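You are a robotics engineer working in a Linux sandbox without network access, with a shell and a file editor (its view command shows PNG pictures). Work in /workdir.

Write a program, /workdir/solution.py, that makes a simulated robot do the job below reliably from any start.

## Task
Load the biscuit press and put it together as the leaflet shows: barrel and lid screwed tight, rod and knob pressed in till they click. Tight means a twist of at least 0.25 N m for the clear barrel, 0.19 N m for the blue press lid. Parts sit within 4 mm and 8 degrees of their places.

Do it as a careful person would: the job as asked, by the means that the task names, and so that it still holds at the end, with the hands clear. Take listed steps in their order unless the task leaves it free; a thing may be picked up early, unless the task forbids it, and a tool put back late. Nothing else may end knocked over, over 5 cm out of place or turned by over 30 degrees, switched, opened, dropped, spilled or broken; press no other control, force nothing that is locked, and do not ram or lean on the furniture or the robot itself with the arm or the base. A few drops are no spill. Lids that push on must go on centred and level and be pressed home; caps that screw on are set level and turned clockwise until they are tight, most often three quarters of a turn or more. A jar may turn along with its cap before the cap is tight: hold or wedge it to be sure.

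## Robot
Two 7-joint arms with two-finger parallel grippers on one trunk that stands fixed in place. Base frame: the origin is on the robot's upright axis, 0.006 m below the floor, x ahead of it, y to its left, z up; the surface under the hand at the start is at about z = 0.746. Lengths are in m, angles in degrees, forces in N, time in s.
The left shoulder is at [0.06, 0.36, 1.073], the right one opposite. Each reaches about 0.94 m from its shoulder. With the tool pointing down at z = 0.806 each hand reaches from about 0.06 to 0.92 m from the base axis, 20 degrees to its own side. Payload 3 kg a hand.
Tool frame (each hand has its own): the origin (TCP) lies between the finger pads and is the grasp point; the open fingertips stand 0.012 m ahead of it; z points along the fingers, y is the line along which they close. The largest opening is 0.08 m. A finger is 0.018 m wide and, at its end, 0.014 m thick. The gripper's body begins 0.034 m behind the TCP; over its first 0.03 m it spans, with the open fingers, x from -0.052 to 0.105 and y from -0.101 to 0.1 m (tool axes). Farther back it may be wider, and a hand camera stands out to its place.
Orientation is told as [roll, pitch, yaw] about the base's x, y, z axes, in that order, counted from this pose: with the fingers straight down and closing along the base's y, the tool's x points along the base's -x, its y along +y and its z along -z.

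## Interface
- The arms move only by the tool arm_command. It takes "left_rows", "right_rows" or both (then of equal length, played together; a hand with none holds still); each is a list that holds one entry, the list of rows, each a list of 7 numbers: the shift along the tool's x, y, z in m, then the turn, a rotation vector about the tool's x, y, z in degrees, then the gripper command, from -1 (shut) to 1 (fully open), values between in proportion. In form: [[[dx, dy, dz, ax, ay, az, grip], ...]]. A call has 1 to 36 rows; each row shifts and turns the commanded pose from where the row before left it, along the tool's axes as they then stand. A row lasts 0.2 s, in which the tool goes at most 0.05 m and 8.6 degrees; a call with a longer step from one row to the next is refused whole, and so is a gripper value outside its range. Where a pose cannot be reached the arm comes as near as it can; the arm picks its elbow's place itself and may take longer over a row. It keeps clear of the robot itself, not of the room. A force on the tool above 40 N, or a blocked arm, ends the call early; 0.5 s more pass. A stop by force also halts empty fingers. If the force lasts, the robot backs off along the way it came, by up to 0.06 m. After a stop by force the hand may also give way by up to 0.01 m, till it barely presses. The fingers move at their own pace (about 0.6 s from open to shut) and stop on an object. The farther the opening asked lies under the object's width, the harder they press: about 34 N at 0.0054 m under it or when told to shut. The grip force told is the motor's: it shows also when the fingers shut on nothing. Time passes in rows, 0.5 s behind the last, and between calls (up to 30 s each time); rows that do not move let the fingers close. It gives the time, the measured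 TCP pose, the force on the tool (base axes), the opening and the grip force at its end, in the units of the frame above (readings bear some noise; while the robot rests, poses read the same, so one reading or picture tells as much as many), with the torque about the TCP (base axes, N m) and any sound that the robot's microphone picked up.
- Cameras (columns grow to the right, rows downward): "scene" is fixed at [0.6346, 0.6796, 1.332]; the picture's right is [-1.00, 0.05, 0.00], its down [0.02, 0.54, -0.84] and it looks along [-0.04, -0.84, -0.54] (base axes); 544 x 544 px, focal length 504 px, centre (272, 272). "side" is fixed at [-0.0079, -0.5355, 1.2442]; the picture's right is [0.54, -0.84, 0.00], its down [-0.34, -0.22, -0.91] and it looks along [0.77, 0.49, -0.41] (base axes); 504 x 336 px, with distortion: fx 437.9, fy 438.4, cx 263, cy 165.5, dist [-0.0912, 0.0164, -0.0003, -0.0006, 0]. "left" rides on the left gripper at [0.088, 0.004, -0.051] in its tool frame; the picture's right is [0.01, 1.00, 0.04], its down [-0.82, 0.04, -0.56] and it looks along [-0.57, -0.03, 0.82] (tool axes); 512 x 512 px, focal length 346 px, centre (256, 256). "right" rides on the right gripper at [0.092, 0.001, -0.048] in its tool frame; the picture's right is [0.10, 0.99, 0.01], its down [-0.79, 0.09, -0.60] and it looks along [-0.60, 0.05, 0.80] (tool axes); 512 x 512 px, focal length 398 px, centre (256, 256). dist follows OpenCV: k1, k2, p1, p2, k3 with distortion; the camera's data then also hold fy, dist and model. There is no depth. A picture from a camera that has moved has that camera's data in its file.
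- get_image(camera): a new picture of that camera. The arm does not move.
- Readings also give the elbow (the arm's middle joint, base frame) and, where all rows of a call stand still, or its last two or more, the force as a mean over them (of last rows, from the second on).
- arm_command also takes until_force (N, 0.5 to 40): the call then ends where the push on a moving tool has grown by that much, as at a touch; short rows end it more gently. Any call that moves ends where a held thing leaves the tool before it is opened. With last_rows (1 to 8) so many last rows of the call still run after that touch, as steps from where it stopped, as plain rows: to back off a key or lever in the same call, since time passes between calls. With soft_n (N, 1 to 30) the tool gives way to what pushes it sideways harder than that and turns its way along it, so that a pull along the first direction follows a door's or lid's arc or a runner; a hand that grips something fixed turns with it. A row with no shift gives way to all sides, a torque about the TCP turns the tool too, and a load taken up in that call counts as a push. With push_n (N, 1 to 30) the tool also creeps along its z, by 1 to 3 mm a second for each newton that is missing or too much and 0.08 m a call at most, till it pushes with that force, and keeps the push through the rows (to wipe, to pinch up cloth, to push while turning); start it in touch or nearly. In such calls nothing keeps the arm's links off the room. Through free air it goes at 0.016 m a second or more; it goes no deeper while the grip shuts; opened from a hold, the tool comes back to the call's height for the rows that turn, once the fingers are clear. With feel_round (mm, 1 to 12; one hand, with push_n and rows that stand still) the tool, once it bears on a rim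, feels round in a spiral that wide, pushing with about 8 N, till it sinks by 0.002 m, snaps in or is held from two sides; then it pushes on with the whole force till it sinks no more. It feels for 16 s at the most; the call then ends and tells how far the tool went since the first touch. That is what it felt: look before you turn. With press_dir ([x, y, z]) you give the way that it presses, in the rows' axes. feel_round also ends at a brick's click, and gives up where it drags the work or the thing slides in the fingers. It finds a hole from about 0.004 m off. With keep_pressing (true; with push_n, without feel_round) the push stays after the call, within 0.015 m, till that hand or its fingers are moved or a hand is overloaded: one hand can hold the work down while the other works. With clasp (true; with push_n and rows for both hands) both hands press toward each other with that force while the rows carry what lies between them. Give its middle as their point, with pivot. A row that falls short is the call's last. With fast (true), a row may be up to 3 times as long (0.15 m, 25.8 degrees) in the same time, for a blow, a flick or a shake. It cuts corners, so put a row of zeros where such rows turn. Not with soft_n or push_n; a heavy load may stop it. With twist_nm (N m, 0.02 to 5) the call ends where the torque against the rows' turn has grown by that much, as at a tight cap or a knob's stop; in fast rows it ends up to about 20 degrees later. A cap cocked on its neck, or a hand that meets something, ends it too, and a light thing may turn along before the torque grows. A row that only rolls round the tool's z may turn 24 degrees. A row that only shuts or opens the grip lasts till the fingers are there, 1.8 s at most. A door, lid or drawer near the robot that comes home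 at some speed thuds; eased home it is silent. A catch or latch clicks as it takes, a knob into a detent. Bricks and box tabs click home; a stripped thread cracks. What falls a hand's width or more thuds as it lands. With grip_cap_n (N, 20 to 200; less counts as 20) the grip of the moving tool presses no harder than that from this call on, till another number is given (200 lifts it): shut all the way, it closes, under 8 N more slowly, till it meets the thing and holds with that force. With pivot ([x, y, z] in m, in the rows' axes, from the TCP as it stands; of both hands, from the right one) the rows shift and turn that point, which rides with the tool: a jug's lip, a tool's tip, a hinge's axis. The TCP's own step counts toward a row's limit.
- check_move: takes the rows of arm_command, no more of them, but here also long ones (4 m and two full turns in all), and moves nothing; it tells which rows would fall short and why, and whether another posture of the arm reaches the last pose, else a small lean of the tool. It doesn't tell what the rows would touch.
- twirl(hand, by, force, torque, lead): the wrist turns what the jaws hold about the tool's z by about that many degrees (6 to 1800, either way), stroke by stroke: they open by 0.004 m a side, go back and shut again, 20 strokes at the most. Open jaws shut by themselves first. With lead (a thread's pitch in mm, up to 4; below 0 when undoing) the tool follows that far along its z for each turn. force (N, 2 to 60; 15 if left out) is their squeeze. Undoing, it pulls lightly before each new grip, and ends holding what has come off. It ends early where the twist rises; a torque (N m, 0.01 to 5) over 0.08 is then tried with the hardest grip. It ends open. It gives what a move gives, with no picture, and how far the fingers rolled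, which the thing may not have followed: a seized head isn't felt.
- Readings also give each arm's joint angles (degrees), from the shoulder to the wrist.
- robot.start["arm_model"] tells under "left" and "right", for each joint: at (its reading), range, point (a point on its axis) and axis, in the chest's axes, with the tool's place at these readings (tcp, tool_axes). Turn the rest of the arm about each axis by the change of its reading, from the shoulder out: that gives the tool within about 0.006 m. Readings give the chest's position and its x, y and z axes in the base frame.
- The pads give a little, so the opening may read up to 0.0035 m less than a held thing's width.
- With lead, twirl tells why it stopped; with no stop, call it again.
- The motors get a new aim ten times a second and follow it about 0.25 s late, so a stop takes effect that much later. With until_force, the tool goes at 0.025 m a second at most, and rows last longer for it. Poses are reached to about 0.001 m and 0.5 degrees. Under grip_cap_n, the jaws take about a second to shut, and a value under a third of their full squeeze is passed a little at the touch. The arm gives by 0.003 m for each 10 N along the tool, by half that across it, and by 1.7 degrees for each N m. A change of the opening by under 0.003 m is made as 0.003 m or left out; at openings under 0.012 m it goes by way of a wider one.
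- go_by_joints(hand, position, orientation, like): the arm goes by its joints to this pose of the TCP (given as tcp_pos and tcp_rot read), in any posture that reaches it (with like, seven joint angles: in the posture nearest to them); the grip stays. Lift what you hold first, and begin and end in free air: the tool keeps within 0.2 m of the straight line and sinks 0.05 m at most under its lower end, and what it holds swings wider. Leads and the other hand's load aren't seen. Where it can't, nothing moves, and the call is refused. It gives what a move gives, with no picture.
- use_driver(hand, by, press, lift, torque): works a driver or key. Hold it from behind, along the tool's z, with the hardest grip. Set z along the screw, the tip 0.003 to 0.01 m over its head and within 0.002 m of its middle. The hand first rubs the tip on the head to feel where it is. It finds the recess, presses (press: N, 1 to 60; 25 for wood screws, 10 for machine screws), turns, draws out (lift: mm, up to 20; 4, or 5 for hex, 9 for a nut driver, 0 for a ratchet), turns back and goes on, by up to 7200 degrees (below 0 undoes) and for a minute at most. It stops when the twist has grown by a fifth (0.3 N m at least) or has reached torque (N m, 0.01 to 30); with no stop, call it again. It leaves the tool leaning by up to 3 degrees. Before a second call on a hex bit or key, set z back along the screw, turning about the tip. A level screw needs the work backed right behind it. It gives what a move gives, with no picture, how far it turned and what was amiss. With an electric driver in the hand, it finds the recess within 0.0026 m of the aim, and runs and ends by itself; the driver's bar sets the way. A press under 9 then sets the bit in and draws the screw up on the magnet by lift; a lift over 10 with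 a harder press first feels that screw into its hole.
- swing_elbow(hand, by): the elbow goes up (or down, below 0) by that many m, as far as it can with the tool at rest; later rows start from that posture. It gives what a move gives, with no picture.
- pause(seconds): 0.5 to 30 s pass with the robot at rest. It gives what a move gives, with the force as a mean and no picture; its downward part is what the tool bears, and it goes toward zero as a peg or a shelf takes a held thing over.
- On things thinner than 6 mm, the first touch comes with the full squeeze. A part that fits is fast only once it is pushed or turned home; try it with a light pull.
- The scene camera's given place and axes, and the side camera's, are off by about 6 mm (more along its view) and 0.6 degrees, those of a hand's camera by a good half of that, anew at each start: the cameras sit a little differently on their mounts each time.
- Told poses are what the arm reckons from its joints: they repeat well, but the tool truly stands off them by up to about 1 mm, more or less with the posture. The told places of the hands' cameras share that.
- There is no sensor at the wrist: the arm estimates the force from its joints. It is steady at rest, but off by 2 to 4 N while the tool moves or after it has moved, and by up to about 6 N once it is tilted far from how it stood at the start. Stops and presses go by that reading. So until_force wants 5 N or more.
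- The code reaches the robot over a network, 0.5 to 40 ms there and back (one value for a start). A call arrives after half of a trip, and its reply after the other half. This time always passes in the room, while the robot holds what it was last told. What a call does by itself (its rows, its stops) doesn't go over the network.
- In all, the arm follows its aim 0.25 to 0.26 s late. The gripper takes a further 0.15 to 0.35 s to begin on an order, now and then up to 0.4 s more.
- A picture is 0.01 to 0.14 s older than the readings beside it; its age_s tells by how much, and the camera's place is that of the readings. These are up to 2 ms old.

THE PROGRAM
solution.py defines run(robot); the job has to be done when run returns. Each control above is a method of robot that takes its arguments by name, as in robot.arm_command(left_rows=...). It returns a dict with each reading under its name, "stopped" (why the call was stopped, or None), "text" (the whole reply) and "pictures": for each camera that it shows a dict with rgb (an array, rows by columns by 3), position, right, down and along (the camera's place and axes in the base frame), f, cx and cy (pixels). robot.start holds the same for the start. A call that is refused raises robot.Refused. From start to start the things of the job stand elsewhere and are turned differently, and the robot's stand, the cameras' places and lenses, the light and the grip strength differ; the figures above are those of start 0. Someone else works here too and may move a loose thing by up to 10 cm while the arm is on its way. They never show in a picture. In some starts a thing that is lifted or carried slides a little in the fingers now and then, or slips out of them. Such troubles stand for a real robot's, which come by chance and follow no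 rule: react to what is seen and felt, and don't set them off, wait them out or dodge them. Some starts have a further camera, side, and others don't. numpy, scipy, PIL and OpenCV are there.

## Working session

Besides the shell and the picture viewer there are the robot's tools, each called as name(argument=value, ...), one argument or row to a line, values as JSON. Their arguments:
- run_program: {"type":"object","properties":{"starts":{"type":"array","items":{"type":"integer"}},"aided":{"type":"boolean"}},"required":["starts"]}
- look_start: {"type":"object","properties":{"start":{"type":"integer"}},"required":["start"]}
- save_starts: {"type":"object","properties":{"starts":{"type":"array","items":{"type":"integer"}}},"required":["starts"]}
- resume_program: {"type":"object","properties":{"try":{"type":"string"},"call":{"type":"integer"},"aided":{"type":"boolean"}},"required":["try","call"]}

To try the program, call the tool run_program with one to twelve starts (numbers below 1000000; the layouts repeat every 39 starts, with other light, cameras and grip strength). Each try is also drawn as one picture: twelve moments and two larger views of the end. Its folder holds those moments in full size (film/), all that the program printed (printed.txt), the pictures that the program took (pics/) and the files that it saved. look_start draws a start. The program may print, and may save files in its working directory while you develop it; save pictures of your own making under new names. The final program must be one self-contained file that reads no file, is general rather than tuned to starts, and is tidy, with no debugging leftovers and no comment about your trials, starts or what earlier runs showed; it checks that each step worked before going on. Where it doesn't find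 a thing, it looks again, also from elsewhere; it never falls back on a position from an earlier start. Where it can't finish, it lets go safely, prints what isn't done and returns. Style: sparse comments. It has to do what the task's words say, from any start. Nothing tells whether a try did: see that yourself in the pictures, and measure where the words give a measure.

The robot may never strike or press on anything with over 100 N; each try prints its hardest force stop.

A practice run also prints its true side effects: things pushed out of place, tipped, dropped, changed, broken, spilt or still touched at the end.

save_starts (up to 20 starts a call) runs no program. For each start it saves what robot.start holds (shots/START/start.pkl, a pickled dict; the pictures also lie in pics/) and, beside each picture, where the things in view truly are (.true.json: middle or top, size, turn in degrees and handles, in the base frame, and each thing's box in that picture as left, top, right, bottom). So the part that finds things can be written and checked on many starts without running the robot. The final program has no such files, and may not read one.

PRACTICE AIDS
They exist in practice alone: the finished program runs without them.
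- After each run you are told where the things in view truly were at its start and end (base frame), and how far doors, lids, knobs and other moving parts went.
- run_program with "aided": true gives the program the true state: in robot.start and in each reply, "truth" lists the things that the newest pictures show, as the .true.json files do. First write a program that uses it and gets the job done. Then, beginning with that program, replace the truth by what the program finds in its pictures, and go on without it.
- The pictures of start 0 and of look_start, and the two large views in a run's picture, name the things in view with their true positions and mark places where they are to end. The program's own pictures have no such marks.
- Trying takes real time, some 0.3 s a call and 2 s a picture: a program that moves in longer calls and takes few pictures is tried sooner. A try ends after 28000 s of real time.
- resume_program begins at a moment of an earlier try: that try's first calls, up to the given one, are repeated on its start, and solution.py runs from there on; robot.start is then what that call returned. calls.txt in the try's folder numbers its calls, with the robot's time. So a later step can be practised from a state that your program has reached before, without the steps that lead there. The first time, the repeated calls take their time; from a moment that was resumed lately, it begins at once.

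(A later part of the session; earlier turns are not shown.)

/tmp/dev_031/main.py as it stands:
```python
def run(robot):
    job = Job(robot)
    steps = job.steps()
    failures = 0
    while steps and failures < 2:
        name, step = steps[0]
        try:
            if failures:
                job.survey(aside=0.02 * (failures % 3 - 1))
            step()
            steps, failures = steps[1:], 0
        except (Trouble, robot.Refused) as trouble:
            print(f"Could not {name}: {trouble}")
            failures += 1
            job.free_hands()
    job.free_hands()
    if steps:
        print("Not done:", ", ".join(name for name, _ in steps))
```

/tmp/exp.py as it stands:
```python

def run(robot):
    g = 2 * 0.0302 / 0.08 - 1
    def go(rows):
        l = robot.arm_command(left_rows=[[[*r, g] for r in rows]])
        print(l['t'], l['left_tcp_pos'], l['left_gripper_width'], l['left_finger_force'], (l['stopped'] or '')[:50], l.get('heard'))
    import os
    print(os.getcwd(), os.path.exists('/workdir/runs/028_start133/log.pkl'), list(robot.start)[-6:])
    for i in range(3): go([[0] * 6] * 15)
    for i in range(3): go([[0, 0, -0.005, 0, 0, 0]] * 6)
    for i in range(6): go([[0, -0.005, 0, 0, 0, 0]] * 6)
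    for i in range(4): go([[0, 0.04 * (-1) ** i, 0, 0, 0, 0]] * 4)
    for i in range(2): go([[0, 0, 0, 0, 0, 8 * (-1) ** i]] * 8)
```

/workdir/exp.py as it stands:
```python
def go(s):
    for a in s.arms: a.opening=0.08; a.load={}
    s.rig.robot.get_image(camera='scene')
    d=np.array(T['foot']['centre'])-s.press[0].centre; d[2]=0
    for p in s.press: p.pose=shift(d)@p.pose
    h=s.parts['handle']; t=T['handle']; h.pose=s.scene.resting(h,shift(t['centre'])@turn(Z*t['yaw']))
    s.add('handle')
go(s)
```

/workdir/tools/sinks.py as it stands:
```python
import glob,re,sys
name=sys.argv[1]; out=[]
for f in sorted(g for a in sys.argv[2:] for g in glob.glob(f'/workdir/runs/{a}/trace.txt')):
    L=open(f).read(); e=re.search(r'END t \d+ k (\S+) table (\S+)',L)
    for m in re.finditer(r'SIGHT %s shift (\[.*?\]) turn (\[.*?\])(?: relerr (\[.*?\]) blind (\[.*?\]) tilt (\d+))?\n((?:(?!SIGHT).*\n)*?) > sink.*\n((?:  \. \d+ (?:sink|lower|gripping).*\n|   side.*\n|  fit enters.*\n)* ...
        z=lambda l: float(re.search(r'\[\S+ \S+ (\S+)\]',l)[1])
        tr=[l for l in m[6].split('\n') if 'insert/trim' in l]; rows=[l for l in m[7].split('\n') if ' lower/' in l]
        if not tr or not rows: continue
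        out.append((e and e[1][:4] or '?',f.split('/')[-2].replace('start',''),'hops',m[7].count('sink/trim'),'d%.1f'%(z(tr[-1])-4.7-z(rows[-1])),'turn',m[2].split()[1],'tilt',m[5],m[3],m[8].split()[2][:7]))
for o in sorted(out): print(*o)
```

resume_program(
  try="096_start220",
  call=568,
  aided=true,
)

```text
start 220: the program ran to its end; ended at 1307 s after 398 calls; force stops 0; side effects: none; picture: runs/097_start220/film.png
truly, at the start (base frame, m): press foot middle [0.583, 0.235, 0.754], turned -145.0 degrees; star disc middle [0.546, 0.405, 0.773], turned 99.0 degrees; chilled dough log middle [0.74, 0.384, 0.78], turned -9.0 degrees; white piston middle [0.487, 0.217, 0.756], turned -160.0 degrees; red dosing collar middle [0.711, 0.326, 0.751], turned 127.0 degrees; black cross handle middle [0.725, 0.049, 0.75], turned -153.0 degrees; clear barrel middle [0.778, 0.234, 0.765], turned -137.0 degrees; piston rod middle [0.558, 0.338, 0.789], turned -156.0 degrees; blue press lid middle [0.774, 0.135, 0.755], turned -159.0 degrees; blue end knob middle [0.634, 0.119, 0.751], turned 68.0 degrees; parts holder middle [0.55, 0.375, 0.757], turned -79.0 degrees; red lollipop middle [0.583, 0.531, 0.78], turned -113.0 degrees; biscuit fence middle [0.539, 0.57, 0.766], turned -113.0 degrees; biscuit tree middle [0.609, 0.593, 0.781], turned -113.0 degrees; biscuit rack middle [0.583, 0.602, 0.751], turned -113.0 degrees; biscuit fence middle [0.575, 0.655, 0.766], turned -113.0 degrees
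truly, at the end (base frame, m): press foot middle [0.479, -0.002, 0.754], turned 158.0 degrees; star disc middle [0.479, -0.002, 0.755], turned -91.0 degrees; chilled dough log middle [0.74, 0.384, 0.78], turned -9.0 degrees; white piston middle [0.487, 0.217, 0.756], turned -160.0 degrees; red dosing collar middle [0.711, 0.326, 0.751], turned 127.0 degrees; black cross handle middle [0.725, 0.049, 0.75], turned -153.0 degrees; clear barrel middle [0.479, -0.002, 0.803], turned 144.0 degrees; piston rod middle [0.558, 0.338, 0.789], turned -156.0 degrees; blue press lid middle [0.773, 0.135, 0.755], turned 106.0 degrees; blue end knob middle [0.634, 0.119, 0.751], turned 68.0 degrees; red lollipop middle [0.583, 0.531, 0.78], turned -113.0 degrees; parts holder middle [0.55, 0.375, 0.757], turned -79.0 degrees; biscuit fence middle [0.539, 0.57, 0.766], turned -113.0 degrees; biscuit tree middle [0.609, 0.593, 0.781], turned -113.0 degrees; biscuit rack middle [0.583, 0.602, 0.751], turned -113.0 degrees; biscuit chimney middle [0.466, 0.688, 0.76], turned -25.0 degrees
The press is loaded and put together.
```

```bash
cd /workdir; rm resume.txt; grep "STEP\|FAILED\|TROUBLE\|spot barrel\|locate barrel\|TRYON\|SIGHT\|^END\|> set_down" runs/097_start220/trace.txt | cut -c1-160; python3 tools/sinks.py barrel '097*'
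```

```text
   spot barrel [478 45 781] z-0.4 0 score 0.30 rival 0.15 err [-4 0 -0] tilt 112
STEP 677 screw in the barrel
  fit locate barrel [680, 683] moved [1.6 0.3 2.2] rot -0.3 err [-1.0 0.2 0.5] tilt 112 grow -0.7% score 0.45 0.45
 > set_down 688 left 
  SIGHT lid shift [-0.4 0.5 0.5] turn [-0.1 0.3 -0.1] relerr [0.7 0.3 -0.1] blind [1.1 -0.2 -0.6] tilt 0
  TRYON 9.6 calls 45
 > set_down 789 left 
  fit locate barrel [798, 801] moved [0.5 -0.4 -0.2] rot 0.0 err [-0.1 -0.7 0.6] tilt 180 grow -0.6% score 0.51 0.49
 > set_down 806 right
  fit locate barrel [815, 818] moved [-1.8 -0.6 0.6] rot 0.0 err [-1.7 0.6 0.7] tilt 90 grow -0.8% score 0.45 0.46
 > set_down 823 right
  fit locate barrel [834, 837] moved [-1.9 -0.9 0.1] rot 0.0 err [-0.8 0.2 0.4] tilt 0 grow 0.1% score 0.57 0.57
  SIGHT barrel shift [-0.2 -0.0 0.1] turn [0.0 0.0 0.0] relerr [0.2 0.1 -0.4] blind [0.4 0.2 -0.5] tilt 0
END t 1307 k 0.9242 table 0.7431 cpu 103
0.92 097_220 hops 1 d3.3 turn 0.0 tilt 0 [0.2 0.1 -0.4] release
```

```bash
cd /workdir && ls && wc -l dev/*.py solution.py && ls resume.txt 2>/dev/null; ls runs | tail -15; df -h . | tail -1; free -g | head -2
```

```text
cache
dev
dev_bak10
dev_bak11
dev_bak12
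dev_bak13
dev_bak14
dev_bak15
dev_bak6
dev_bak7
dev_bak8
dev_bak9
exp.py
final_v1.py
pics
runs
shots
solution.py
start0
tools
    25 dev/base0.py
    46 dev/base1.py
   281 dev/core.py
   127 dev/dbg.py
    24 dev/dbg_old.py
   181 dev/find.py
    19 dev/main.py
   173 dev/parts.py
   172 dev/plan.py
   261 dev/scene.py
   948 dev/task.py
   149 dev/view.py
  2311 solution.py
  4717 total
094_start217
094_start218
095_start216
096_start219
096_start220
096_start221
096_start222
096_start223
096_start224
096_start225
096_start226
096_start227
096_start228
096_start229
097_start220
/dev/vda        252G   17G   65G  21% /
               total        used        free      shared  buff/cache   available
Mem:               3           0           3           0           0           3
```

```bash
cd /workdir && cat dev/main.py dev/core.py
```

```text
def run(robot):
    job = Job(robot)
    steps = job.steps()
    failures = 0
    while steps and failures < 14:
        name, step = steps[0]
        try:
            if failures:
                job.survey(aside=0.02 * (failures % 3 - 1))
            step()
            steps, failures = steps[1:], 0
        except Exception as trouble:  # whatever went wrong, the hands let go safely and the table is looked over anew
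            print(f"Trouble while trying to {name}: {trouble}")
            failures += 1
            job.free_hands()
    job.free_hands()
    print("Not done: " + ", ".join(name for name, _ in steps) if steps else "The press is loaded and put together.")
"""Loads and assembles the biscuit press with two arms, guided by the hand cameras."""
import collections
import contextlib
import functools
import itertools

import cv2
import numpy as np
from scipy import ndimage
from scipy.spatial import cKDTree
from scipy.spatial.transform import Rotation

X, Y, Z = np.eye(3)
OPEN = 0.08
TABLE = 0.746
MOUNT_SLACK = 0.003, 0.35  # how far a hand camera may be off its told place and axes


class Trouble(Exception):
    """A step did not work out."""


class Cramped(Trouble):
    """The hand has no room or no reach for a move."""


class Misjudged(Trouble):
    """A close look shows a part lying otherwise than was thought."""


class Slipped(Trouble):
    """A part has left the fingers."""


# Poses are 4 x 4 matrices in the base frame; angles are in degrees.

def unit(v):
    return v / np.maximum(np.linalg.norm(v, axis=-1, keepdims=True), 1e-12)


def shift(v):
    pose = np.eye(4)
    pose[:3, 3] = v
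    return pose


def turn(vector, about=(0, 0, 0)):
    pose = np.eye(4)
    pose[:3, :3] = cv2.Rodrigues(np.radians(np.array(vector, float)))[0]
    pose[:3, 3] = about - pose[:3, :3] @ about
    return pose


def apply(pose, points):
    return points @ pose[:3, :3].T + pose[:3, 3]


def between(a, b):
    """Shift and rotation vector that lead from pose a to pose b, in a's axes."""
    step = np.linalg.solve(a, b)
    return step[:3, 3], Rotation.from_matrix(step[:3, :3]).as_rotvec(degrees=True)


def tool_pose(point, yaw=0, tilt=0):
    """Fingers down and closing level. A positive tilt raises the camera's side."""
    return shift(point) @ turn(Z * yaw) @ turn(Y * (180 + tilt))


def raised(pose, height):
    return shift(Z * height) @ pose


def backed(tool, length):
    return tool @ shift(-Z * length)


def heading(vector):
    return np.degrees(np.arctan2(vector[1], vector[0]))


def subdivide(start, goals, step, swing):
    path = []
    for goal in goals:
        travel = goal[:3, 3] - start[:3, 3]
        spin = between(start, goal)[1]
        count = int(max(np.linalg.norm(travel) / step, np.linalg.norm(spin) / swing) - 1e-6) + 1
        path += [shift(travel * i / count) @ start @ turn(spin * i / count) for i in range(1, count + 1)]
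        start = goal
    return path


class Chain:
    """Kinematics of one arm, for many postures at once."""

    REST = np.array([0, 0, 0, 120, 0, 60, -45.0])

    def __init__(self, model, start):
        chest = shift(start["chest position"])
        chest[:3, :3] = np.transpose(start["chest axes"])
        tool = shift(model["tcp"])
        tool[:3, :3] = np.transpose(model["tool_axes"])
        self.tool = chest @ tool
        self.points = apply(chest, np.array(model["point"]))
        self.axes = unit(np.array(model["axis"]) @ chest[:3, :3].T)
        self.at = np.array(model["at"])
        self.low, self.high = np.transpose(model["range"]) + [[8], [-8]]
        self.low[3], self.low[4], self.high[4] = 42, -125, 125  # elbow not quite stretched, wrist not flipped

    def forward(self, joints):
        pose = np.tile(np.eye(4), (len(joints), 1, 1))
        points, axes = [], []
        for point, axis, angle in zip(self.points, self.axes, np.radians(joints - self.at).T):
            points.append(pose[:, :3, :3] @ point + pose[:, :3, 3])
            axes.append(pose[:, :3, :3] @ axis)
            link = np.tile(np.eye(4), (len(joints), 1, 1))
            link[:, :3, :3] = Rotation.from_rotvec(angle[:, None] * axis).as_matrix()
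            link[:, :3, 3] = point - link[:, :3, :3] @ point
            pose = pose @ link
        return pose @ self.tool, np.stack(points, 1), np.stack(axes, 1)

    def solve(self, goals, rounds=36):
        """Joint angles for each goal, and by how much they miss it."""
        goals = np.reshape(goals, (-1, 4, 4))
        joints = np.tile(self.REST, (len(goals), 1))
        for i in range(rounds):
            tool, points, axes = self.forward(joints)
            spin = Rotation.from_matrix(goals[:, :3, :3] @ tool[:, :3, :3].transpose(0, 2, 1)).as_rotvec()
            error = np.hstack([goals[:, :3, 3] - tool[:, :3, 3], 0.2 * spin])
            rates = np.concatenate([np.cross(axes, tool[:, None, :3, 3] - points), 0.2 * axes], 2)
            jacobian = rates.transpose(0, 2, 1)
            relax = np.radians(self.REST - joints)[..., None] * (0.15 if i < rounds - 6 else 0)
            relax[:, 6] = 0
            step = relax + rates @ np.linalg.solve(jacobian @ rates + 2e-4 * np.eye(6),
                                                   error[..., None] - jacobian @ relax)
            step = np.degrees(step[..., 0])
            joints += step / np.maximum(1, np.abs(step).max(1, keepdims=True) / 20)
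            joints[:, :6] = np.clip(joints[:, :6], self.low[:6], self.high[:6])
        joints[:, 6] = (joints[:, 6] - self.REST[6] + 180) % 360 - 180 + self.REST[6]
        overwound = np.abs(joints[:, 6] - joints[:, 6].clip(self.low[6], self.high[6]))
        return joints, np.linalg.norm(error, axis=1) + 0.0012 * overwound


class Arm:
    def __init__(self, rig, side):
        self.rig, self.side = rig, side
        self.sign = 1 if side == "left" else -1
        self.chain = Chain(rig.reply["arm_model"][side], rig.reply)
        self.aim = self.pose
        self.opening = OPEN
        self.load = {}  # held parts, with their poses in the tool frame
        picture = rig.reply["pictures"][side]
        self.eye = apply(np.linalg.inv(self.pose), np.array(picture["position"]))
        self.along = picture["along"] @ self.pose[:3, :3]
        self.pitch = np.degrees(np.arctan2(-self.along[0], self.along[2]))
        self.mount_error, self.mount_slack = np.zeros(6), MOUNT_SLACK

    def reading(self, name):
        return np.array(self.rig.reply[f"{self.side}_{name}"])

    @property
    def pose(self):
        roll, pitch, yaw = self.reading("tcp_rot")
        return shift(self.reading("tcp_pos")) @ turn(Z * yaw) @ turn(Y * pitch) @ turn(X * roll) @ turn(Y * 180)

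    @property
    def width(self):
        return float(self.reading("gripper_width"))

    @property
    def other(self):
        return next(arm for arm in self.rig.arms if arm is not self)

    def squeeze(self):
        """The grip force, read a few times over, as a light one flickers."""
        forces = []
        for _ in range(3):
            self.play([self.aim] * 2)
            forces.append(self.reading("finger_force"))
        return np.median(forces)

    def gripping(self):
        return self.squeeze() > 0.4 and self.width > 0.002

    def check_load(self):
        if self.load and not self.gripping():
            raise Slipped(f"the {list(self.load)[-1].name} slipped out of the fingers")

    def play(self, poses, **options):
        grip = float(min(1, 2 * self.opening / OPEN - 1))
        rows = [[*np.concatenate(between(a, b)).tolist(), grip] for a, b in zip([self.aim, *poses], poses)]
        self.aim = poses[-1]
        return self.rig.command(**{f"{self.side}_rows": [rows]}, **options)

    def follow(self, path, **options):
        """Plays one row per pose; returns False if the arm stopped early."""
        alarms = 0
        while path:
            piece, path = path[:36], path[36:]
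            if self.play(piece, **options):
                continue
            alarms += 1  # a light grip on a soft part gives false ones
            if "left the tool" not in str(self.rig.reply["stopped"]) or alarms > 12:
                return False
            self.check_load()
            left = [np.linalg.norm(np.hstack(between(self.aim, pose)) * np.repeat([300, 1], 3)) for pose in piece]
            path = subdivide(self.aim, piece[np.argmin(left):], 0.045, 8.5) + path
        return True

    def move(self, *goals, step=0.045, swing=8.4, **options):
        return self.follow(subdivide(self.aim, goals, step, swing), **options)

    def nudge(self, vector, **options):
        return self.move(shift(vector) @ self.aim, **options)

    def trim(self, goal, **options):
        """Moves by what the readings show to be left, which takes out the arm's lag."""
        self.aim = self.pose
        return self.move(goal, **options)

    def align(self, goal):
        for _ in range(6):
            if np.linalg.norm((self.pose - goal)[:2, 3]) > 0.00035:
                self.trim(goal)

    def relax(self):
        """Takes up the usual posture again if the elbow has wandered off; only for use in free air."""
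        robot, usual = self.rig.robot, self.chain.solve(self.pose)[0][0]
        if np.abs(self.reading("joint angles") - usual).max() > 25:
            with contextlib.suppress(robot.Refused):
                self.rig.reply = robot.go_by_joints(hand=self.side, position=self.reading("tcp_pos").tolist(),
                                                    orientation=self.reading("tcp_rot").tolist(), like=usual.tolist())
                self.aim = self.pose

    def lower(self, goal):
        """Goes gently down to the goal; returns False if the tool comes to bear on something first."""
        while not self.trim(goal, step=0.002, until_force=5) and self.pose[2, 3] > goal[2, 3] + 0.0015:
            level = self.pose[2, 3]
            self.nudge(-Z * 0.003, step=0.001)  # the force reading alone gives false alarms
            if level - self.pose[2, 3] < 0.0013:
                self.nudge(Z * 0.003)
                return False
        return True

    def land(self, goal):
        """Goes level to over the goal and then down toward it; returns the height reached."""
        self.trim(raised(goal, self.pose[2, 3] - goal[2, 3]))
        self.lower(goal)
        return self.pose[2, 3]

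    def wiggle(self, goal):
        """Works a held part that has only just entered further down; returns the height reached."""
        return min(self.land(shift(0.0008 * side) @ goal) for side in (X, Y, -X, -Y, 0 * X))

    def jaws(self, opening, slowly=False):
        self.opening = min(opening, OPEN)
        return self.follow([self.aim], grip_cap_n=20 if slowly else 200)

    def view(self):
        self.follow([self.aim])  # a picture is older than its pose, so the arm has to be at rest
        picture = self.rig.robot.get_image(camera=self.side)["pictures"][self.side]
        return View(picture, self.pose, self.width, self.mount_error)


class Rig:
    def __init__(self, robot):
        self.robot, self.reply = robot, robot.start
        self.clicks = 0
        self.arms = [Arm(self, "left"), Arm(self, "right")]

    def command(self, **arguments):
        self.reply = self.robot.arm_command(**arguments)
        self.clicks += any(word in str(self.reply.get("heard")) for word in ("snap", "click"))
        cut = self.reply["stopped"] or any("out of reach" in key for key in self.reply)
        for arm in self.arms:
            for part, grip in arm.load.items():
                part.pose = arm.pose @ grip
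            if cut:
                arm.aim = arm.pose
        return not cut
```

```bash
cd /workdir && sed -n 1,330p dev/task.py
```

```text
# In nominal mm: the width at which a part is gripped; how far below its top the pads' middle goes when it stands and
# when it lies; the part that it enters or goes over; the part that bears it, and how far its bottom ends above that
# one's; and how much higher it stands before it is screwed or pressed home.
Fitting = collections.namedtuple("Fitting", "width depth depth_lying mate base seat proud")
FITTINGS = {
    "foot": Fitting(57.5, 10, 9, None, None, 0, 0),
    "disc": Fitting(46.5, -1, 1.5, "foot", "foot", 12, 0),
    "barrel": Fitting(47, 13, 18, "foot", "foot", 15, 6),
    "dough": Fitting(38.5, 26, 32, "barrel", "foot", 15, 0),
    "piston": Fitting(20, 1.5, 3, "barrel", "foot", 95, 0),
    "rod": Fitting(8, 15, 42, "piston", "piston", 12, 1.3),
    "lid": Fitting(56.5, 8, 9, "rod", "foot", 105, 6.5),
    "collar": Fitting(23, 0.5, 5, "rod", "foot", 131, 0),
    "handle": Fitting(22, 4, 5, "rod", "rod", 66, 0),
    "knob": Fitting(23, 4, 5, "rod", "rod", 83, 1),
}
# How a part may be taken: the hand's tilts, how far askew to the part it comes, and its yaws if the part is round.
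Approach = collections.namedtuple("Approach", "tilts skew yaws", defaults=(0, range(-180, 180, 15)))
THREADED = "barrel", "lid"
TILTS = 0, 10, -10, 20, -20, 30, -28, 40
LYING_TILTS = 45, 0, -15, -25, -30, -36
LYING_ROLLS = 0, 8, -8, 15, -15, 22, -22
SKEWS = 0, 20, 35, 45, 54
SIDEWAYS = 90, 80, 100, 70, 110, 60, 120
YAWS = range(-180, 180, 15)
BEARINGS = np.array([35, 72, 110])
BARREL_HOLD = (100, 90, 110, 120), (88, 83)
LID_YAWS, LID_TILT = (68, 80, 56, 92), 43
PITCH = 0.003
TIGHT = 0.55


def top_of(part):
    if part.pose[2, 2] > 0.7:
        return apply(part.pose, Z * part.length / 2)
    return part.centre + Z * (part.surface()[:, 2].max() - part.centre[2])


def grip_width(part):
    return 2 * part.radius if part.inverted else mm(FITTINGS[part.name].width)


def held(part, tool):
    """The part's pose in the tool frame, once the pads have centred it and lined it up."""
    grip = np.linalg.solve(tool, part.pose)
    if part.reversible and grip[:3, 3] @ grip[:3, 2] > 0:
        grip = grip @ turn(X * 180)
    axis = grip[:3, 2]
    grip = turn(np.degrees(np.cross(axis, unit(axis * [1, 0, 1])))) @ grip
    return shift(-Y * grip[1, 3]) @ grip


def spiral(count, step):
    return sorted(square(count, step), key=np.linalg.norm)


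def pads_at(point, yaw, tilt):
    return backed(tool_pose(point, yaw, tilt), 0.0035)


class Job:
    def __init__(self, robot):
        Part.scale = 1.0
        self.rig = Rig(robot)
        self.arms = self.rig.arms
        self.scene = Scene()
        self.plan = Planner(self.scene)
        self.parts, self.press = self.scene.parts, self.scene.press

    # Looking

    def survey(self, aside=0.0):
        views, scans = [], []
        for arm in self.arms:
            self.plan.park(arm.other)
            for x, y, lean in STATIONS:
                tool = self.plan.station(arm, x + aside, y + aside, lean)
                triple = []
                with contextlib.suppress(Cramped):
                    for step in (-X, 0 * X, Y * arm.sign):
                        self.plan.travel(arm, shift(step * 0.045) @ tool, OPEN)
                        triple.append(arm.view())
                    views.append(triple[1])
                    scans.append(stereo(triple[1], triple[::2]))
        self.plan.park(arm)
        self.scene.read(views, scans)

    def view(self, arm):
        view = arm.view()
        for low, high in finger_boxes(arm.other.width):
            box = apply(arm.other.pose, corners(low - 0.001, high + 0.001))
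            if ((box - view.position) @ view.axes[2]).min() > 0.02:
                view.blank(box)
        return view

    def circle_round(self, arm, part, tool, near=0.05):
        """Two pictures down the tool's axis, rolled against each other, so that the camera's errors cancel."""
        aimed = shift(top_of(part) - tool[:3, 3]) @ tool
        options = [(400 * extra + 0.5 * (90 - abs(roll)), arm,
                    [backed(aimed, near + extra) @ turn(Z * angle) for angle in np.linspace(roll, 0, 7)])
                   for extra in (0, 0.025, 0.055, 0.1, 0.16) for roll in (90, -90, 60, -60, 35, -35)]
        poses = self.plan.go(options, OPEN)[1]
        first = self.view(arm)
        if not arm.move(poses[-1], swing=15):
            raise Trouble(f"the {arm.side} arm stopped on its way")
        return [first, self.view(arm)]

    def locate(self, arm, part, tool):
        views = self.circle_round(arm, part, tool)
        expected, found = part.pose, []
        freedom = 0.01, 0.01, 0.0007, 0, 0, 5 * part.directed, 0.01
        for yaw in range(-48, 49, 8) if part.bar else [0]:
            part.pose = turn(Z * yaw, expected[:3, 3]) @ expected
            found.append(fit_either_way(part, views, freedom, arm.mount_slack, roam=0.012))
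        if max(result.score for _, result in found) < 0.55 or part.bar:
            for face in part.faces():
                found += clear_fits(part, views, [self.scene.resting(part, rest) for rest in face], arm.mount_slack)
        pose, result = max(found, key=lambda item: item[1].score)
        if part.name == "disc" and result.score < 0.72 and pose[2, 2] > 0.9:  # it may have slid off its stand
            part.pose = leaning(part, views, pose[:3, 3], (0, 10, 20, 30), 0.006)
            pose, result = fit_either_way(part, views, [0.003, 0.003, 0.003, 4, 4, 0, 0], arm.mount_slack, roam=0)
        if result.score < (0.3 if part.colour in (CLEAR, MIRROR, BLACK, TAN) else 0.41) or result.worst < 0.2:
            part.pose = expected
            self.scene.mistakes[part].append(part.centre)
            raise Trouble(f"the {part.name} is not where it was seen")
        if part.name == "barrel":  # its ends look alike
            pose = pose @ turn(X * 180 * (pose[:3, 2] @ expected[:3, 2] < 0))
        part.pose, turned = pose, pose[:3, 2] @ expected[:3, 2] < 0.85
        if turned and part.name == "barrel":
            part.reversible = True
            raise Trouble("the barrel has fallen over")
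        if turned or np.linalg.norm(part.centre - expected[:3, 3]) > 0.025:
            raise Misjudged(f"the {part.name} lies otherwise than it seemed")

    def fit_press(self, views, freedom, **options):
        result = fit(self.scene.marks(), views, freedom, cover=self.press, **options)
        if result.score < 0.2:
            raise Trouble("the press is not where it was")
        return result.motion

    def locate_press(self, arm, views):
        motion = self.fit_press(views, [0.01, 0.01, 0, 0, 0, 0, 0], slack=arm.mount_slack, roam=0.012)
        for part in self.press:
            part.pose = motion @ part.pose

    def astray(self, view, reach):
        """How far off its reckoned place, sideways and upward, the view shows the press."""
        axes = turn(Z * heading(self.press[0].centre - view.position))[:3, :3]
        return self.fit_press([view], [0, reach, reach, 0, 0, 0, 0], axes=axes, roam=reach)[:3, 3]

    def side_view(self, view):
        """Shifts the view into line with the press, which takes out the error of the camera's place."""
        view.displace(-self.astray(view, 0.003))
        return view

    def side_views(self, watcher, point):
        views = []
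        for bearing in watcher.sign * BEARINGS:
            with contextlib.suppress(Cramped):
                self.plan.watch(watcher, point, bearing)
            views.append(self.view(watcher))
        self.locate_press(watcher, views)
        return [self.side_view(view) for view in views]

    def sight(self, arm, mate, views):
        """Measures how the held part really stands to its mate; it may have slid or turned in the fingers."""
        (part, grip), = arm.load.items()
        arm.check_load()
        own = arm.view()
        mate.pose = self.refined(mate, views)[0]
        found = []
        swings = part.name in ("disc", "dough", "rod", "lid", "handle")  # the others stay square between the pads
        for pitch, slide in itertools.product(range(-12, 13, 4) if swings else [0], np.arange(-1, 9) * 0.003):
            pose = raised(arm.pose @ turn(Y * pitch) @ grip, -slide)
            score, best = settle(part, views, pose, 0.0015)
            trust = (1 - 0.08 * bool(pitch) - 0.08 * bool(slide)) * (1 - 0.004 * abs(pitch))
            found.append((trust * (score + settle(part, [own], pose, 0.0015)[0]), best))
        part.pose = max(found, key=lambda item: item[0])[1]
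        freedom = 0.002, 0.002, 0.002, 0.5 * swings, 2 * swings, 0.5 * swings, 0
        result = fit([part], views, freedom, axes=arm.pose[:3, :3], roam=0)
        if result.score < 0.2:
            return
        # Over a millimetre or two the reckoning is as good as the pictures, and the pads allow no more than that.
        seen = np.linalg.solve(arm.pose, result.motion @ part.pose)
        slid = seen[:3, 3] - grip[:3, 3]
        slid[1] = np.clip(slid[1], -0.0012, 0.0012)
        seen[:3, 3] = grip[:3, 3] + slid * np.interp(np.abs(slid), [0.0015, 0.003], [0.45, 1])
        arm.load = {part: seen}

    def refined(self, part, views):
        """The pose of a part of the press within its play, and how well it matches there."""
        lean = 1.5 * (part.name == "rod")
        part.pose = settle(part, views, part.pose, 0.003, self.press)[1]
        result = fit([part], views, [0.001, 0.001, 0.001, lean, lean, 10 * part.directed, 0], cover=self.press, roam=0)
        return result.motion @ part.pose, result.score

    def calibrate(self, arm):
        """Fits the camera's mount and the parts' scale to pictures of the foot from all round."""
        foot = self.parts["foot"]
        self.plan.park(arm.other)
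        views = (self.circle_round(arm, foot, tool_pose(foot.centre, 0), 0.15)
                 + self.circle_round(arm, foot, tool_pose(foot.centre, 30 * arm.sign))
                 + self.circle_round(arm, foot, tool_pose(foot.centre, -170 * arm.sign)))

        def fitted(depth):  # the camera's place is least well known along its view
            arm.mount_error[:] = *arm.along * depth, 0, 0, 0
            return fit([foot], views, [0.01, 0.01, 0, 0, 0, 0, 0.01], MOUNT_SLACK, roam=0.012)

        depth = max(np.linspace(-0.018, 0.018, 10), key=lambda one: fitted(one).score)
        result = fitted(depth + fitted(depth).mount[:3] @ arm.along)
        if result.score < 0.53 or result.worst < 0.35:
            arm.mount_error[:], arm.mount_slack = 0, MOUNT_SLACK
            raise Trouble("the foot is not where it was put")
        foot.pose = result.motion @ foot.pose
        Part.scale *= 1 + result.growth / 2
        arm.mount_error += result.mount
        arm.mount_slack = (0.0005, 0.05)

    def feel_level(self, point, beyond):
        """The height at which shut fingertips come to rest on their way down to the point and that far beyond it."""
        options = [(0, arm, [tool_pose(point + Z * height, yaw) for height in (0.04, 0.012)])
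                   for arm in self.arms for yaw in YAWS]
        arm, (above, tool) = self.plan.go(options, 0, self.press)
        arm.lower(raised(tool, -beyond))
        level = arm.pose[2, 3] - 0.012
        arm.trim(above)
        return level

    def touch_table(self, spot):
        level = self.feel_level(spot + Z * self.scene.table, 0.017)
        if level < self.scene.table - 0.015:
            raise Trouble("the table is not where it was seen")
        self.scene.set_table(level)

    # Taking and putting

    def grasps(self, part, tilts, skew, yaws):
        """Costs and tool poses for taking the part as it rests. Fingers that come askew turn the part as they shut."""
        fitting = FITTINGS[part.name]
        if part.lying:
            ends = [part.pose[:3, 2], -part.pose[:3, 2]][:1 + part.reversible]
            for end, tilt, roll, off in itertools.product(ends, LYING_TILTS, LYING_ROLLS, {skew, -skew}):
                point = part.centre + end * (part.length / 2 - mm(fitting.depth_lying))
                tool = turn(end * roll, point) @ pads_at(point, heading(end) + off + 180 * (tilt <= 0), tilt)
                yield 1.5 * abs(roll) - 0.5 * abs(tilt), tool
            return
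        turns = [(0, yaw) for yaw in yaws]
        if part.bar or abs(part.pose[2, 2]) < 0.995:
            along = heading(part.pose[:3, 0 if part.bar else 2])
            turns = [(off, along + off + half) for off in {skew, -skew, 11, -11} for half in (0, 180)]
        for (off, yaw), tilt in itertools.product(turns, tilts):
            lean = np.degrees(np.arcsin(part.pose[:3, 2] @ circle(yaw)))
            yield abs(tilt - lean - tilts[0]) + 2 * abs(off), pads_at(top_of(part) - Z * mm(fitting.depth), yaw, tilt)

    def ground(self, part):
        return self.scene.table + mm(25.5 * bool(part.stand))

    def choose_grasp(self, part, approach, arms, decide):
        floor = self.ground(part) + 0.0015
        cosine, sine, _ = circle(approach.skew)
        span = (grip_width(part) + 0.018 * sine) / cosine
        for margin in (0.016, 0.007) if span < OPEN - 0.005 else ():
            opening = min(OPEN, span + margin)
            options = []
            for cost, tool in self.grasps(part, *approach):
                tips = lowest(finger_boxes(opening), tool)
                poses = [raised(tool, top_of(part)[2] + 0.012 - tips), raised(tool, max(0, floor - tips))]
                for arm in arms:
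                    righting = min(cost for cost, _ in self.landings(arm, part, held(part, tool))) if part.lying else 0
                    options.append((cost + righting + 2000 * max(0, floor - tips), arm, poses))
            with contextlib.suppress(Cramped):
                return decide(options, opening, [part])
        raise Cramped(f"there is no room to take the {part.name}")

    def pick(self, part, approach, arms):
        arm, (_, tool) = self.choose_grasp(part, approach, arms, self.plan.rank)[0]
        self.locate(arm, part, tool)
        arm, (above, tool) = self.choose_grasp(part, approach, [arm], self.plan.go)
        opening = arm.opening
        self.reach(arm, tool, above)
        flat = top_of(part)[2] < self.ground(part) + 0.0045
        if flat:
            arm.lower(raised(tool, -0.006))
            arm.nudge(Z * 0.0005)
        if not self.grip(arm, part, gently=flat):
            arm.jaws(opening)
            arm.move(above)
            self.scene.mistakes[part].append(part.centre)
            raise Trouble(f"the fingers missed the {part.name}")
        arm.load = {part: held(part, arm.pose)}
        if not arm.nudge(Z * 0.03, step=0.01):
            raise Trouble(f"the {part.name} did not come up")
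        self.scene.mistakes[part].clear()
        self.scene.handled.add(part)
        return arm

    def reach(self, arm, goal, retreat):
        """Moves the open fingers round something, and backs out if they meet it."""
        for _ in range(2):
            if arm.trim(goal, step=0.005, until_force=7):
                return
        arm.move(retreat)
        raise Trouble("something is in the fingers' way")

    def grip(self, arm, part, width=None, gently=False):
        width = mm(width) if width else grip_width(part)
        if part.name != "dough":
            arm.jaws(width + 0.004)  # at full speed the fingers would strike the part, or ride over a thin edge
            arm.jaws(width - 0.003 if gently else 0)
            return arm.squeeze() > 3 if gently else abs(arm.width - width) < 0.0045
        # The dough dents, so the fingers are not shut but set just narrow enough to keep it from sliding.
        tool, gap, force = arm.aim, width - 0.005, 0
        while force < 2 and gap > width / 2:
            arm.jaws(gap + 0.013)
            arm.jaws(gap, slowly=True)
            arm.follow([tool] * 8)
            arm.move(raised(tool, 0.008), step=0.004)
            force = arm.squeeze()
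            arm.move(tool, step=0.004)
            gap -= (3.3 - force) / 750
        return force > 1.15

    def release(self, arm, rise=0.03):
        arm.load = {}
        arm.jaws(arm.width + 0.014)
        arm.nudge(Z * rise, step=0.015)

    def holders(self, spot, gone):
        """The arms that have room to hold the barrel from the side at that spot, once those parts are gone."""
        point = [*spot[:2], self.scene.table + mm(90) - 0.02]
```

```bash
cd /workdir && sed -n 330,660p dev/task.py
```

```text
        point = [*spot[:2], self.scene.table + mm(90) - 0.02]
        for arm in self.arms:
            with contextlib.suppress(Cramped):
                yield self.plan.rank(self.holds(arm, point, *BARREL_HOLD), OPEN, gone, alone=True)[0][0]

    def work_spots(self, part, gone):
        spots = itertools.islice(self.scene.free_spots((0.48, 0), [part], apart=0.1), 10)
        return sorted(spots, key=lambda spot: -len([*self.holders(spot, [part, *gone])]))

    def landings(self, arm, part, grip):
        """Costs and tool poses that put a held part on the table, at the origin.

        It ends upright, or if it is held by its lower end, on its side or on its head. Where the hand cannot get low
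        enough for that, a squat part is put down on its rim and settles by itself."""
        upright = np.linalg.inv(grip)
        toppling = np.degrees(np.arctan2(2 * part.radius, part.length))
        for tip in (90, -90, 180) if grip[2, 2] > 0.2 else [0]:
            ways = []
            for lean in np.linspace(-0.45, 0.45, 9) * (90 - toppling if tip % 180 else toppling):
                tool = self.scene.resting(part, turn(upright[:3, 1] * (tip + lean))) @ upright
                drop = max(0, self.scene.table + 0.005 - lowest(body_boxes(arm), tool))
                ways.append((abs(tip) + abs(lean) + 4000 * drop, raised(tool, drop)))
            yield min(ways, key=lambda way: way[0])

    def set_down(self, arm, spots=()):
        (part, grip), = arm.load.items()
        part.stand = 0
        landings = self.landings(arm, part, grip)
        wish = part.centre[:2].clip((0.48, -0.3), (0.58, 0.3)) if part.lying else (0.5, 0.25 * arm.sign)
        spots = itertools.chain(spots, self.scene.free_spots(wish, [part]))
        options = []
        for (rank, spot), yaw, (cost, landing) in itertools.product(zip(range(5), spots), YAWS, landings):
            tool = shift(spot) @ turn(Z * yaw) @ landing
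            turning = np.linalg.norm(between(arm.pose, tool)[1])
            options.append((cost + 25 * rank + 0.15 * turning, arm, [raised(tool, 0.03), tool]))
        tool = self.plan.go(options, arm.width + 0.014)[1][1]
        arm.lower(raised(tool, -0.002))
        part.pose = self.scene.resting(part, part.toppled(part.pose))
        self.release(arm, 0.04)

    def drag(self, part):
        """Draws a bar out from where the hand has no room across it, with a fingertip on either of its arms."""
        things, shell = self.scene.obstacles([part]), part.surface()

        def clearance(way):
            swept = np.vstack(np.linspace(shell + 0.4 * way, shell + way, 5))
            return distance(swept, things).min() - 0.3 * way @ unit(part.centre)

        def options(arms):
            for arm, half, tilt in itertools.product(arms, (90, -90), TILTS):
                tool = backed(tool_pose(top_of(part), heading(part.pose[:3, 0]) + half, tilt), 0.012)
                tool = shift(0.009 * np.sign(tilt) * tool[:3, 0]) @ tool  # the fingertips' lower edge bears
                yield abs(tilt), arm, [raised(tool, 0.02), tool, shift(away) @ tool]

        away = max(0.07 * circle(np.arange(0, 360, 20)), key=clearance)
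        arm, poses = self.plan.rank([*options(self.arms)], mm(30), [part])[0]
        self.locate(arm, part, poses[1])
        self.plan.go([*options([arm])], mm(30), [part])
        arm.lower(raised(arm.aim, -0.028))
        arm.move(raised(arm.aim, -0.002), shift(away - Z * 0.002) @ arm.aim, step=0.003)
        arm.nudge(Z * 0.03, step=0.01)
        part.pose = shift(away) @ part.pose

    def tip_over(self, part):
        """Stands a bar that rests on its edge on one end, and lets it sink sideways onto its face."""
        def options(arms):
            for arm, side, tilt, lean in itertools.product(arms, (1, -1), LYING_TILTS, (30, -30, 20, -20)):
                end = side * unit(part.pose[:3, 0] * [1, 1, 0])
                heel = part.centre - end * mm(part.bar[0])
                tool = pads_at(heel + end * mm(74) + Z * 0.004, heading(end) + 180 * (tilt <= 0), tilt)
                rising = [turn(np.cross(end, Z) * angle, heel) @ tool for angle in (0, 30, 60, 90)]
                sinking = raised(turn(end * lean, heel) @ rising[-1], -0.005)
                yield -abs(tilt) - abs(lean), arm, [raised(tool, 0.03), *rising, sinking]

        opening = 0.032
        arm, poses = self.plan.rank([*options(self.arms)], opening, [part])[0]
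        self.locate(arm, part, poses[1])
        above, tool, *way = self.plan.go([*options([arm])], opening, [part])[1]
        self.reach(arm, tool, above)
        self.grip(arm, part, 2 * part.bar[2])
        arm.move(*way, step=0.005)
        arm.jaws(OPEN)
        fall = unit((way[-1] - way[-2])[:3, 3] * [1, 1, 0])
        arm.nudge(0.02 * fall + Z * 0.05, step=0.01)
        part.pose = self.scene.resting(part, shift(way[-1][:3, 3]) @ turn(Z * heading(fall)))

    def take(self, part, lying_too=False, arms=()):
        """Picks a part up the way its fitting needs."""
        tilts = {"barrel": (0,), "lid": (LID_TILT,)}.get(part.name, TILTS)
        moved = []
        for _ in range(10):
            self.withdraw()
            if part.pose is None:
                raise Trouble(f"the {part.name} is not to be seen")
            with contextlib.suppress(Misjudged):
                if not part.inverted and (lying_too or not part.lying):
                    with contextlib.suppress(Cramped):
                        return self.pick(part, Approach(tilts), arms or self.arms)
                moved.append(self.rearrange(part, moved))
        raise Trouble(f"the {part.name} does not come to stand")

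    def rearrange(self, part, moved):
        """Moves a part that lies wrong or is hard to get at, or else one of its neighbours; returns which it was."""
        if part.bar:
            for means in [self.tip_over] * part.lying + [self.drag] * (part.lying or moved.count(part) < 2):
                with contextlib.suppress(Cramped):
                    means(part)
                    return part
        neighbours = [other for other in self.scene.placed() if other not in (part, *moved, *self.press)
                      and not other.stand and np.linalg.norm(other.centre - part.centre) < 0.14]
        neighbours.sort(key=lambda other: np.linalg.norm(other.centre - part.centre))
        resorts = [(one, Approach((*TILTS, 47), skew))
                   for one in (part, *neighbours) for skew in (SKEWS if one.directed else [0])]
        for one, approach in [(part, Approach((-32, -27, 47, 42) if part.inverted else TILTS)), *resorts]:
            try:
                arm = self.pick(one, approach, self.arms)
            except Cramped:
                continue
            self.set_down(arm)
            return one
        self.scene.mistakes[part].append(part.centre)
        raise Trouble(f"the {part.name} cannot be taken")

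    def summit(self):
        return max(top_of(part)[2] for part in self.press)

    def seat(self, part, loose=False):
        """The height of the part's middle in the press."""
        fitting = FITTINGS[part.name]
        base = self.parts.get(fitting.base)
        bottom = base.centre[2] - base.length / 2 if base and base.name != "foot" else self.scene.table
        return bottom + mm(fitting.seat + loose * fitting.proud) + part.length / 2

    def entry(self, arm, mate, yaw):
        """The tool pose that holds the part upright over its mate, level with the top of the press."""
        (part, grip), = arm.load.items()
        tool = np.linalg.inv(grip)
        middle = [*top_of(mate)[:2], self.summit() + part.length / 2]
        return shift(middle) @ turn(Z * (yaw + 90 - heading(tool[:3, 1]))) @ tool

    def present(self, arm, mate):
        """Holds the part over its mate and has the other hand look at both; returns the tool's yaw."""
        part, = arm.load
        # The hand keeps out of the watcher's way; the handle goes crosswise to the hand that will steady the rod.
        hand = np.concatenate([corners(*box) for box in body_boxes(arm)])
        options = []
        for yaw in YAWS:
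            entry = self.entry(arm, mate, yaw)
            bulk = (hand @ entry[:3, :3].T @ circle(arm.other.sign * BEARINGS).T).max()
            options.append((500 * bulk + 5 * bool(part.bar) * abs((yaw + 90) % 180 - 90), arm, [raised(entry, 0.03)]))
        yaw = heading(self.plan.go(options, arm.width)[1][0][:3, 1]) - 90
        self.sight(arm, mate, self.side_views(arm.other, top_of(mate)))
        if part.name not in ("rod", "dough"):  # the rod is watched going in, and the dough creeps out of its light grip
            with contextlib.suppress(Cramped):
                self.plan.park(arm.other)
        return yaw

    def add(self, name):
        self.put_in(self.parts[name])
        self.check(self.parts[name])

    def put_in(self, part):
        try:
            if part not in self.press:
                self.insert(part)
        except Slipped:
            if np.linalg.norm((part.centre - self.press[0].centre)[:2]) > 0.02:
                raise
            self.free_hands()
            self.enrol(part)  # it may have dropped into its place

    def enrol(self, part):
        mate = self.parts[FITTINGS[part.name].mate]
        part.pose = shift([*mate.centre[:2], self.seat(part, True)]) @ turn(Z * heading(part.pose[:3, 0]))
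        part.stand = 0
        self.press.append(part)

    def insert(self, part):
        mate = self.parts[FITTINGS[part.name].mate]
        arm = self.take(part, lying_too=part.name == "rod")
        self.rig.clicks = 0
        for reach in (1, 2):
            entry = self.entry(arm, mate, self.present(arm, mate))
            overhang = max(0.004, self.summit() - lowest(finger_boxes(0), entry))
            for height in (overhang + 0.004, overhang):
                arm.trim(raised(entry, height), step=0.008)
            if self.sink(arm, entry, spiral(reach, 0.0008)):
                break
            if part.name in THREADED and self.caught(arm):
                break
            arm.trim(raised(arm.pose, entry[2, 3] + 0.03 - arm.pose[2, 3]), step=0.01)
        else:
            raise Trouble(f"the {part.name} does not go in")
        if part.name == "disc":  # it is too thin to be guided in
            arm.align(raised(entry, arm.pose[2, 3] - entry[2, 3]))
        self.release(arm, 0.01)
        self.enrol(part)
        arm.nudge(Z * (self.summit() + 0.05 - arm.pose[2, 3]), step=0.015)

    def sink(self, arm, entry, pattern):
        """Lowers the held part from the entry pose as far as the fingers can go, feeling for the way in."""
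        part, = arm.load
        threaded = part.name in THREADED
        depth = self.summit() + part.length / 2 - (self.seat(part) + 0.002 if threaded else self.seat(part, True))
        if part.name in ("disc", "dough", "piston"):
            spare = 0.004 if part.name == "dough" else 0.001
            depth = min(depth, lowest(finger_boxes(0), entry) - self.summit() - spare)
        elif part.name == "collar":
            depth = entry[2, 3] + 0.028 - self.summit()
        slack = mm(10) - 0.0045 if threaded else 0.004
        goal, hops, ledge = raised(entry, -depth), iter(pattern), np.inf
        for _ in range(45):
            if (hop := next(hops, None)) is None:
                break
            aim = shift(hop) @ goal
            arm.trim(raised(aim, max(0, arm.pose[2, 3] - goal[2, 3] - 0.0015)))
            if part.name == "rod" and not self.enters_hub(arm, raised(aim, depth - 0.005)):
                arm.nudge(Z * 0.009)
                continue
            arrived = arm.lower(aim)
            short = arm.pose[2, 3] - goal[2, 3]
            if short < ledge - 0.004:
                goal, hops, ledge = aim, iter(pattern[1:]), short
            if arrived or short < slack:
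                return True
            if threaded and short < min(ledge - 0.0013, slack + 0.002):
                arm.wiggle(aim)
                return True
            ledge = max(ledge, short)
            arm.nudge(Z * 0.005)
        return False

    def caught(self, arm):
        """Whether the held part's thread has taken hold right at the rim: the press then comes up with it."""
        self.plan.watch(arm.other, top_of(self.press[-1]), arm.other.sign * BEARINGS[1])
        arm.nudge(Z * 0.004)
        try:
            return self.astray(self.view(arm.other), 0.012)[2] > 0.004
        finally:
            arm.lower(raised(arm.pose, -0.01))

    def enters_hub(self, arm, goal):
        """The piston yields on the soft dough, so only the camera tells whether the rod pushes it down."""
        piston = self.parts["piston"]
        arm.lower(goal)
        view = self.side_view(self.view(arm.other))
        return fit([piston], [view], [0.001, 0.001, 0.005, 0, 0, 0, 0], cover=arm.load).motion[2, 3] > -0.002

    def check(self, part):
        """Looks whether the part is in its place; in doubt, the other hand looks too."""
        for arm, needed in zip(self.roles()[::-1], (0.29, 0.25)):
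            self.plan.park(arm.other)
            views = self.side_views(arm, part.centre)
            nominal = part.pose
            pose, score = self.refined(part, views)
            part.pose = pose if score > needed and part in self.scene.marks() else nominal
            if score > needed:
                return
            if score < 0.12:
                break
        self.press.remove(part)
        raise Trouble(f"the {part.name} is not in its place")

    def look_over_press(self, arm):
        top = max(self.press, key=lambda part: top_of(part)[2])
        self.locate_press(arm, self.circle_round(arm, top, tool_pose(top.centre, -30 * arm.sign)))

    # Work for two hands

    def roles(self):
        """The arm that works on the press, and the one that holds it."""
        self.withdraw()
        arm = max(self.arms, key=lambda one: one.sign * self.press[0].centre[1])
        return arm, arm.other

    def holds(self, holder, point, yaws=SIDEWAYS, tilts=(88,)):
        options = []
        for yaw, tilt in itertools.product(yaws, tilts):
            tool = pads_at(point, yaw * holder.sign, tilt)
            cost = 0.7 * abs(yaw - yaws[0]) + 3 * abs(tilt - tilts[0])
            options.append((cost, holder, [backed(tool, 0.09), backed(tool, 0.04), tool]))
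        return options

    @contextlib.contextmanager
    def steadied(self, holder, part, height, width, yaws=SIDEWAYS, tilts=(88,), back=0):
        """Holds the press from the side at that height."""
        opening = min(OPEN, mm(width) + 0.04)
        options = self.holds(holder, [*part.centre[:2], height], yaws, tilts)
        poses = self.plan.go(options, opening, self.press, alone=True)[1]
        astray = self.astray(self.view(holder), 0.012)
        if abs(astray[2]) > 0.006:
            raise Trouble("the press is not at the height it should be")
        start, near, tool = shift(astray * [1, 1, 0]) @ poses
        holder.move(near, step=0.02)
        self.reach(holder, backed(tool, back), start)
        try:
            for _ in range(3):
                if self.grip(holder, part, width):
                    break
                holder.jaws(opening)
                holder.nudge(Z * 0.0015)
            else:
                raise Trouble(f"the {part.name} could not be held")
            yield
        finally:
            holder.aim = holder.pose
            holder.jaws(opening)
            holder.move(backed(holder.aim, 0.09), step=0.02)

    @contextlib.contextmanager
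    def enclosed(self, arm, part, yaws, tilt, span):
        """Has the open fingers round a part of the press, midway in a stroke."""
        opening = 2 * part.radius + 0.02
        options = []
        for yaw in yaws:
            tool = pads_at(top_of(part) - Z * mm(FITTINGS[part.name].depth), yaw * arm.sign, tilt)
            above = raised(tool, max(0.035, self.summit() - tool[2, 3] - 0.015))
            stroke = [turn(Z * span * share, part.centre) @ tool for share in (0, 0.5, -0.5)]
            options.append((abs(yaw - yaws[0]), arm, [above, *stroke]))
        above, middle = self.plan.go(options, opening, self.press)[1][:2]
        self.reach(arm, middle, above)
        try:
            yield middle
        finally:
            arm.load, arm.aim = {}, arm.pose
            arm.jaws(opening)
            arm.nudge(Z * (above[2, 3] - middle[2, 3]), step=0.02)

    def screw(self, arm, part, middle, span, turned=0, holder=None):
        """Turns the part clockwise in strokes, until it is tight against the holder or, without one, nearly home."""
        def at(angle, depth=0):
```

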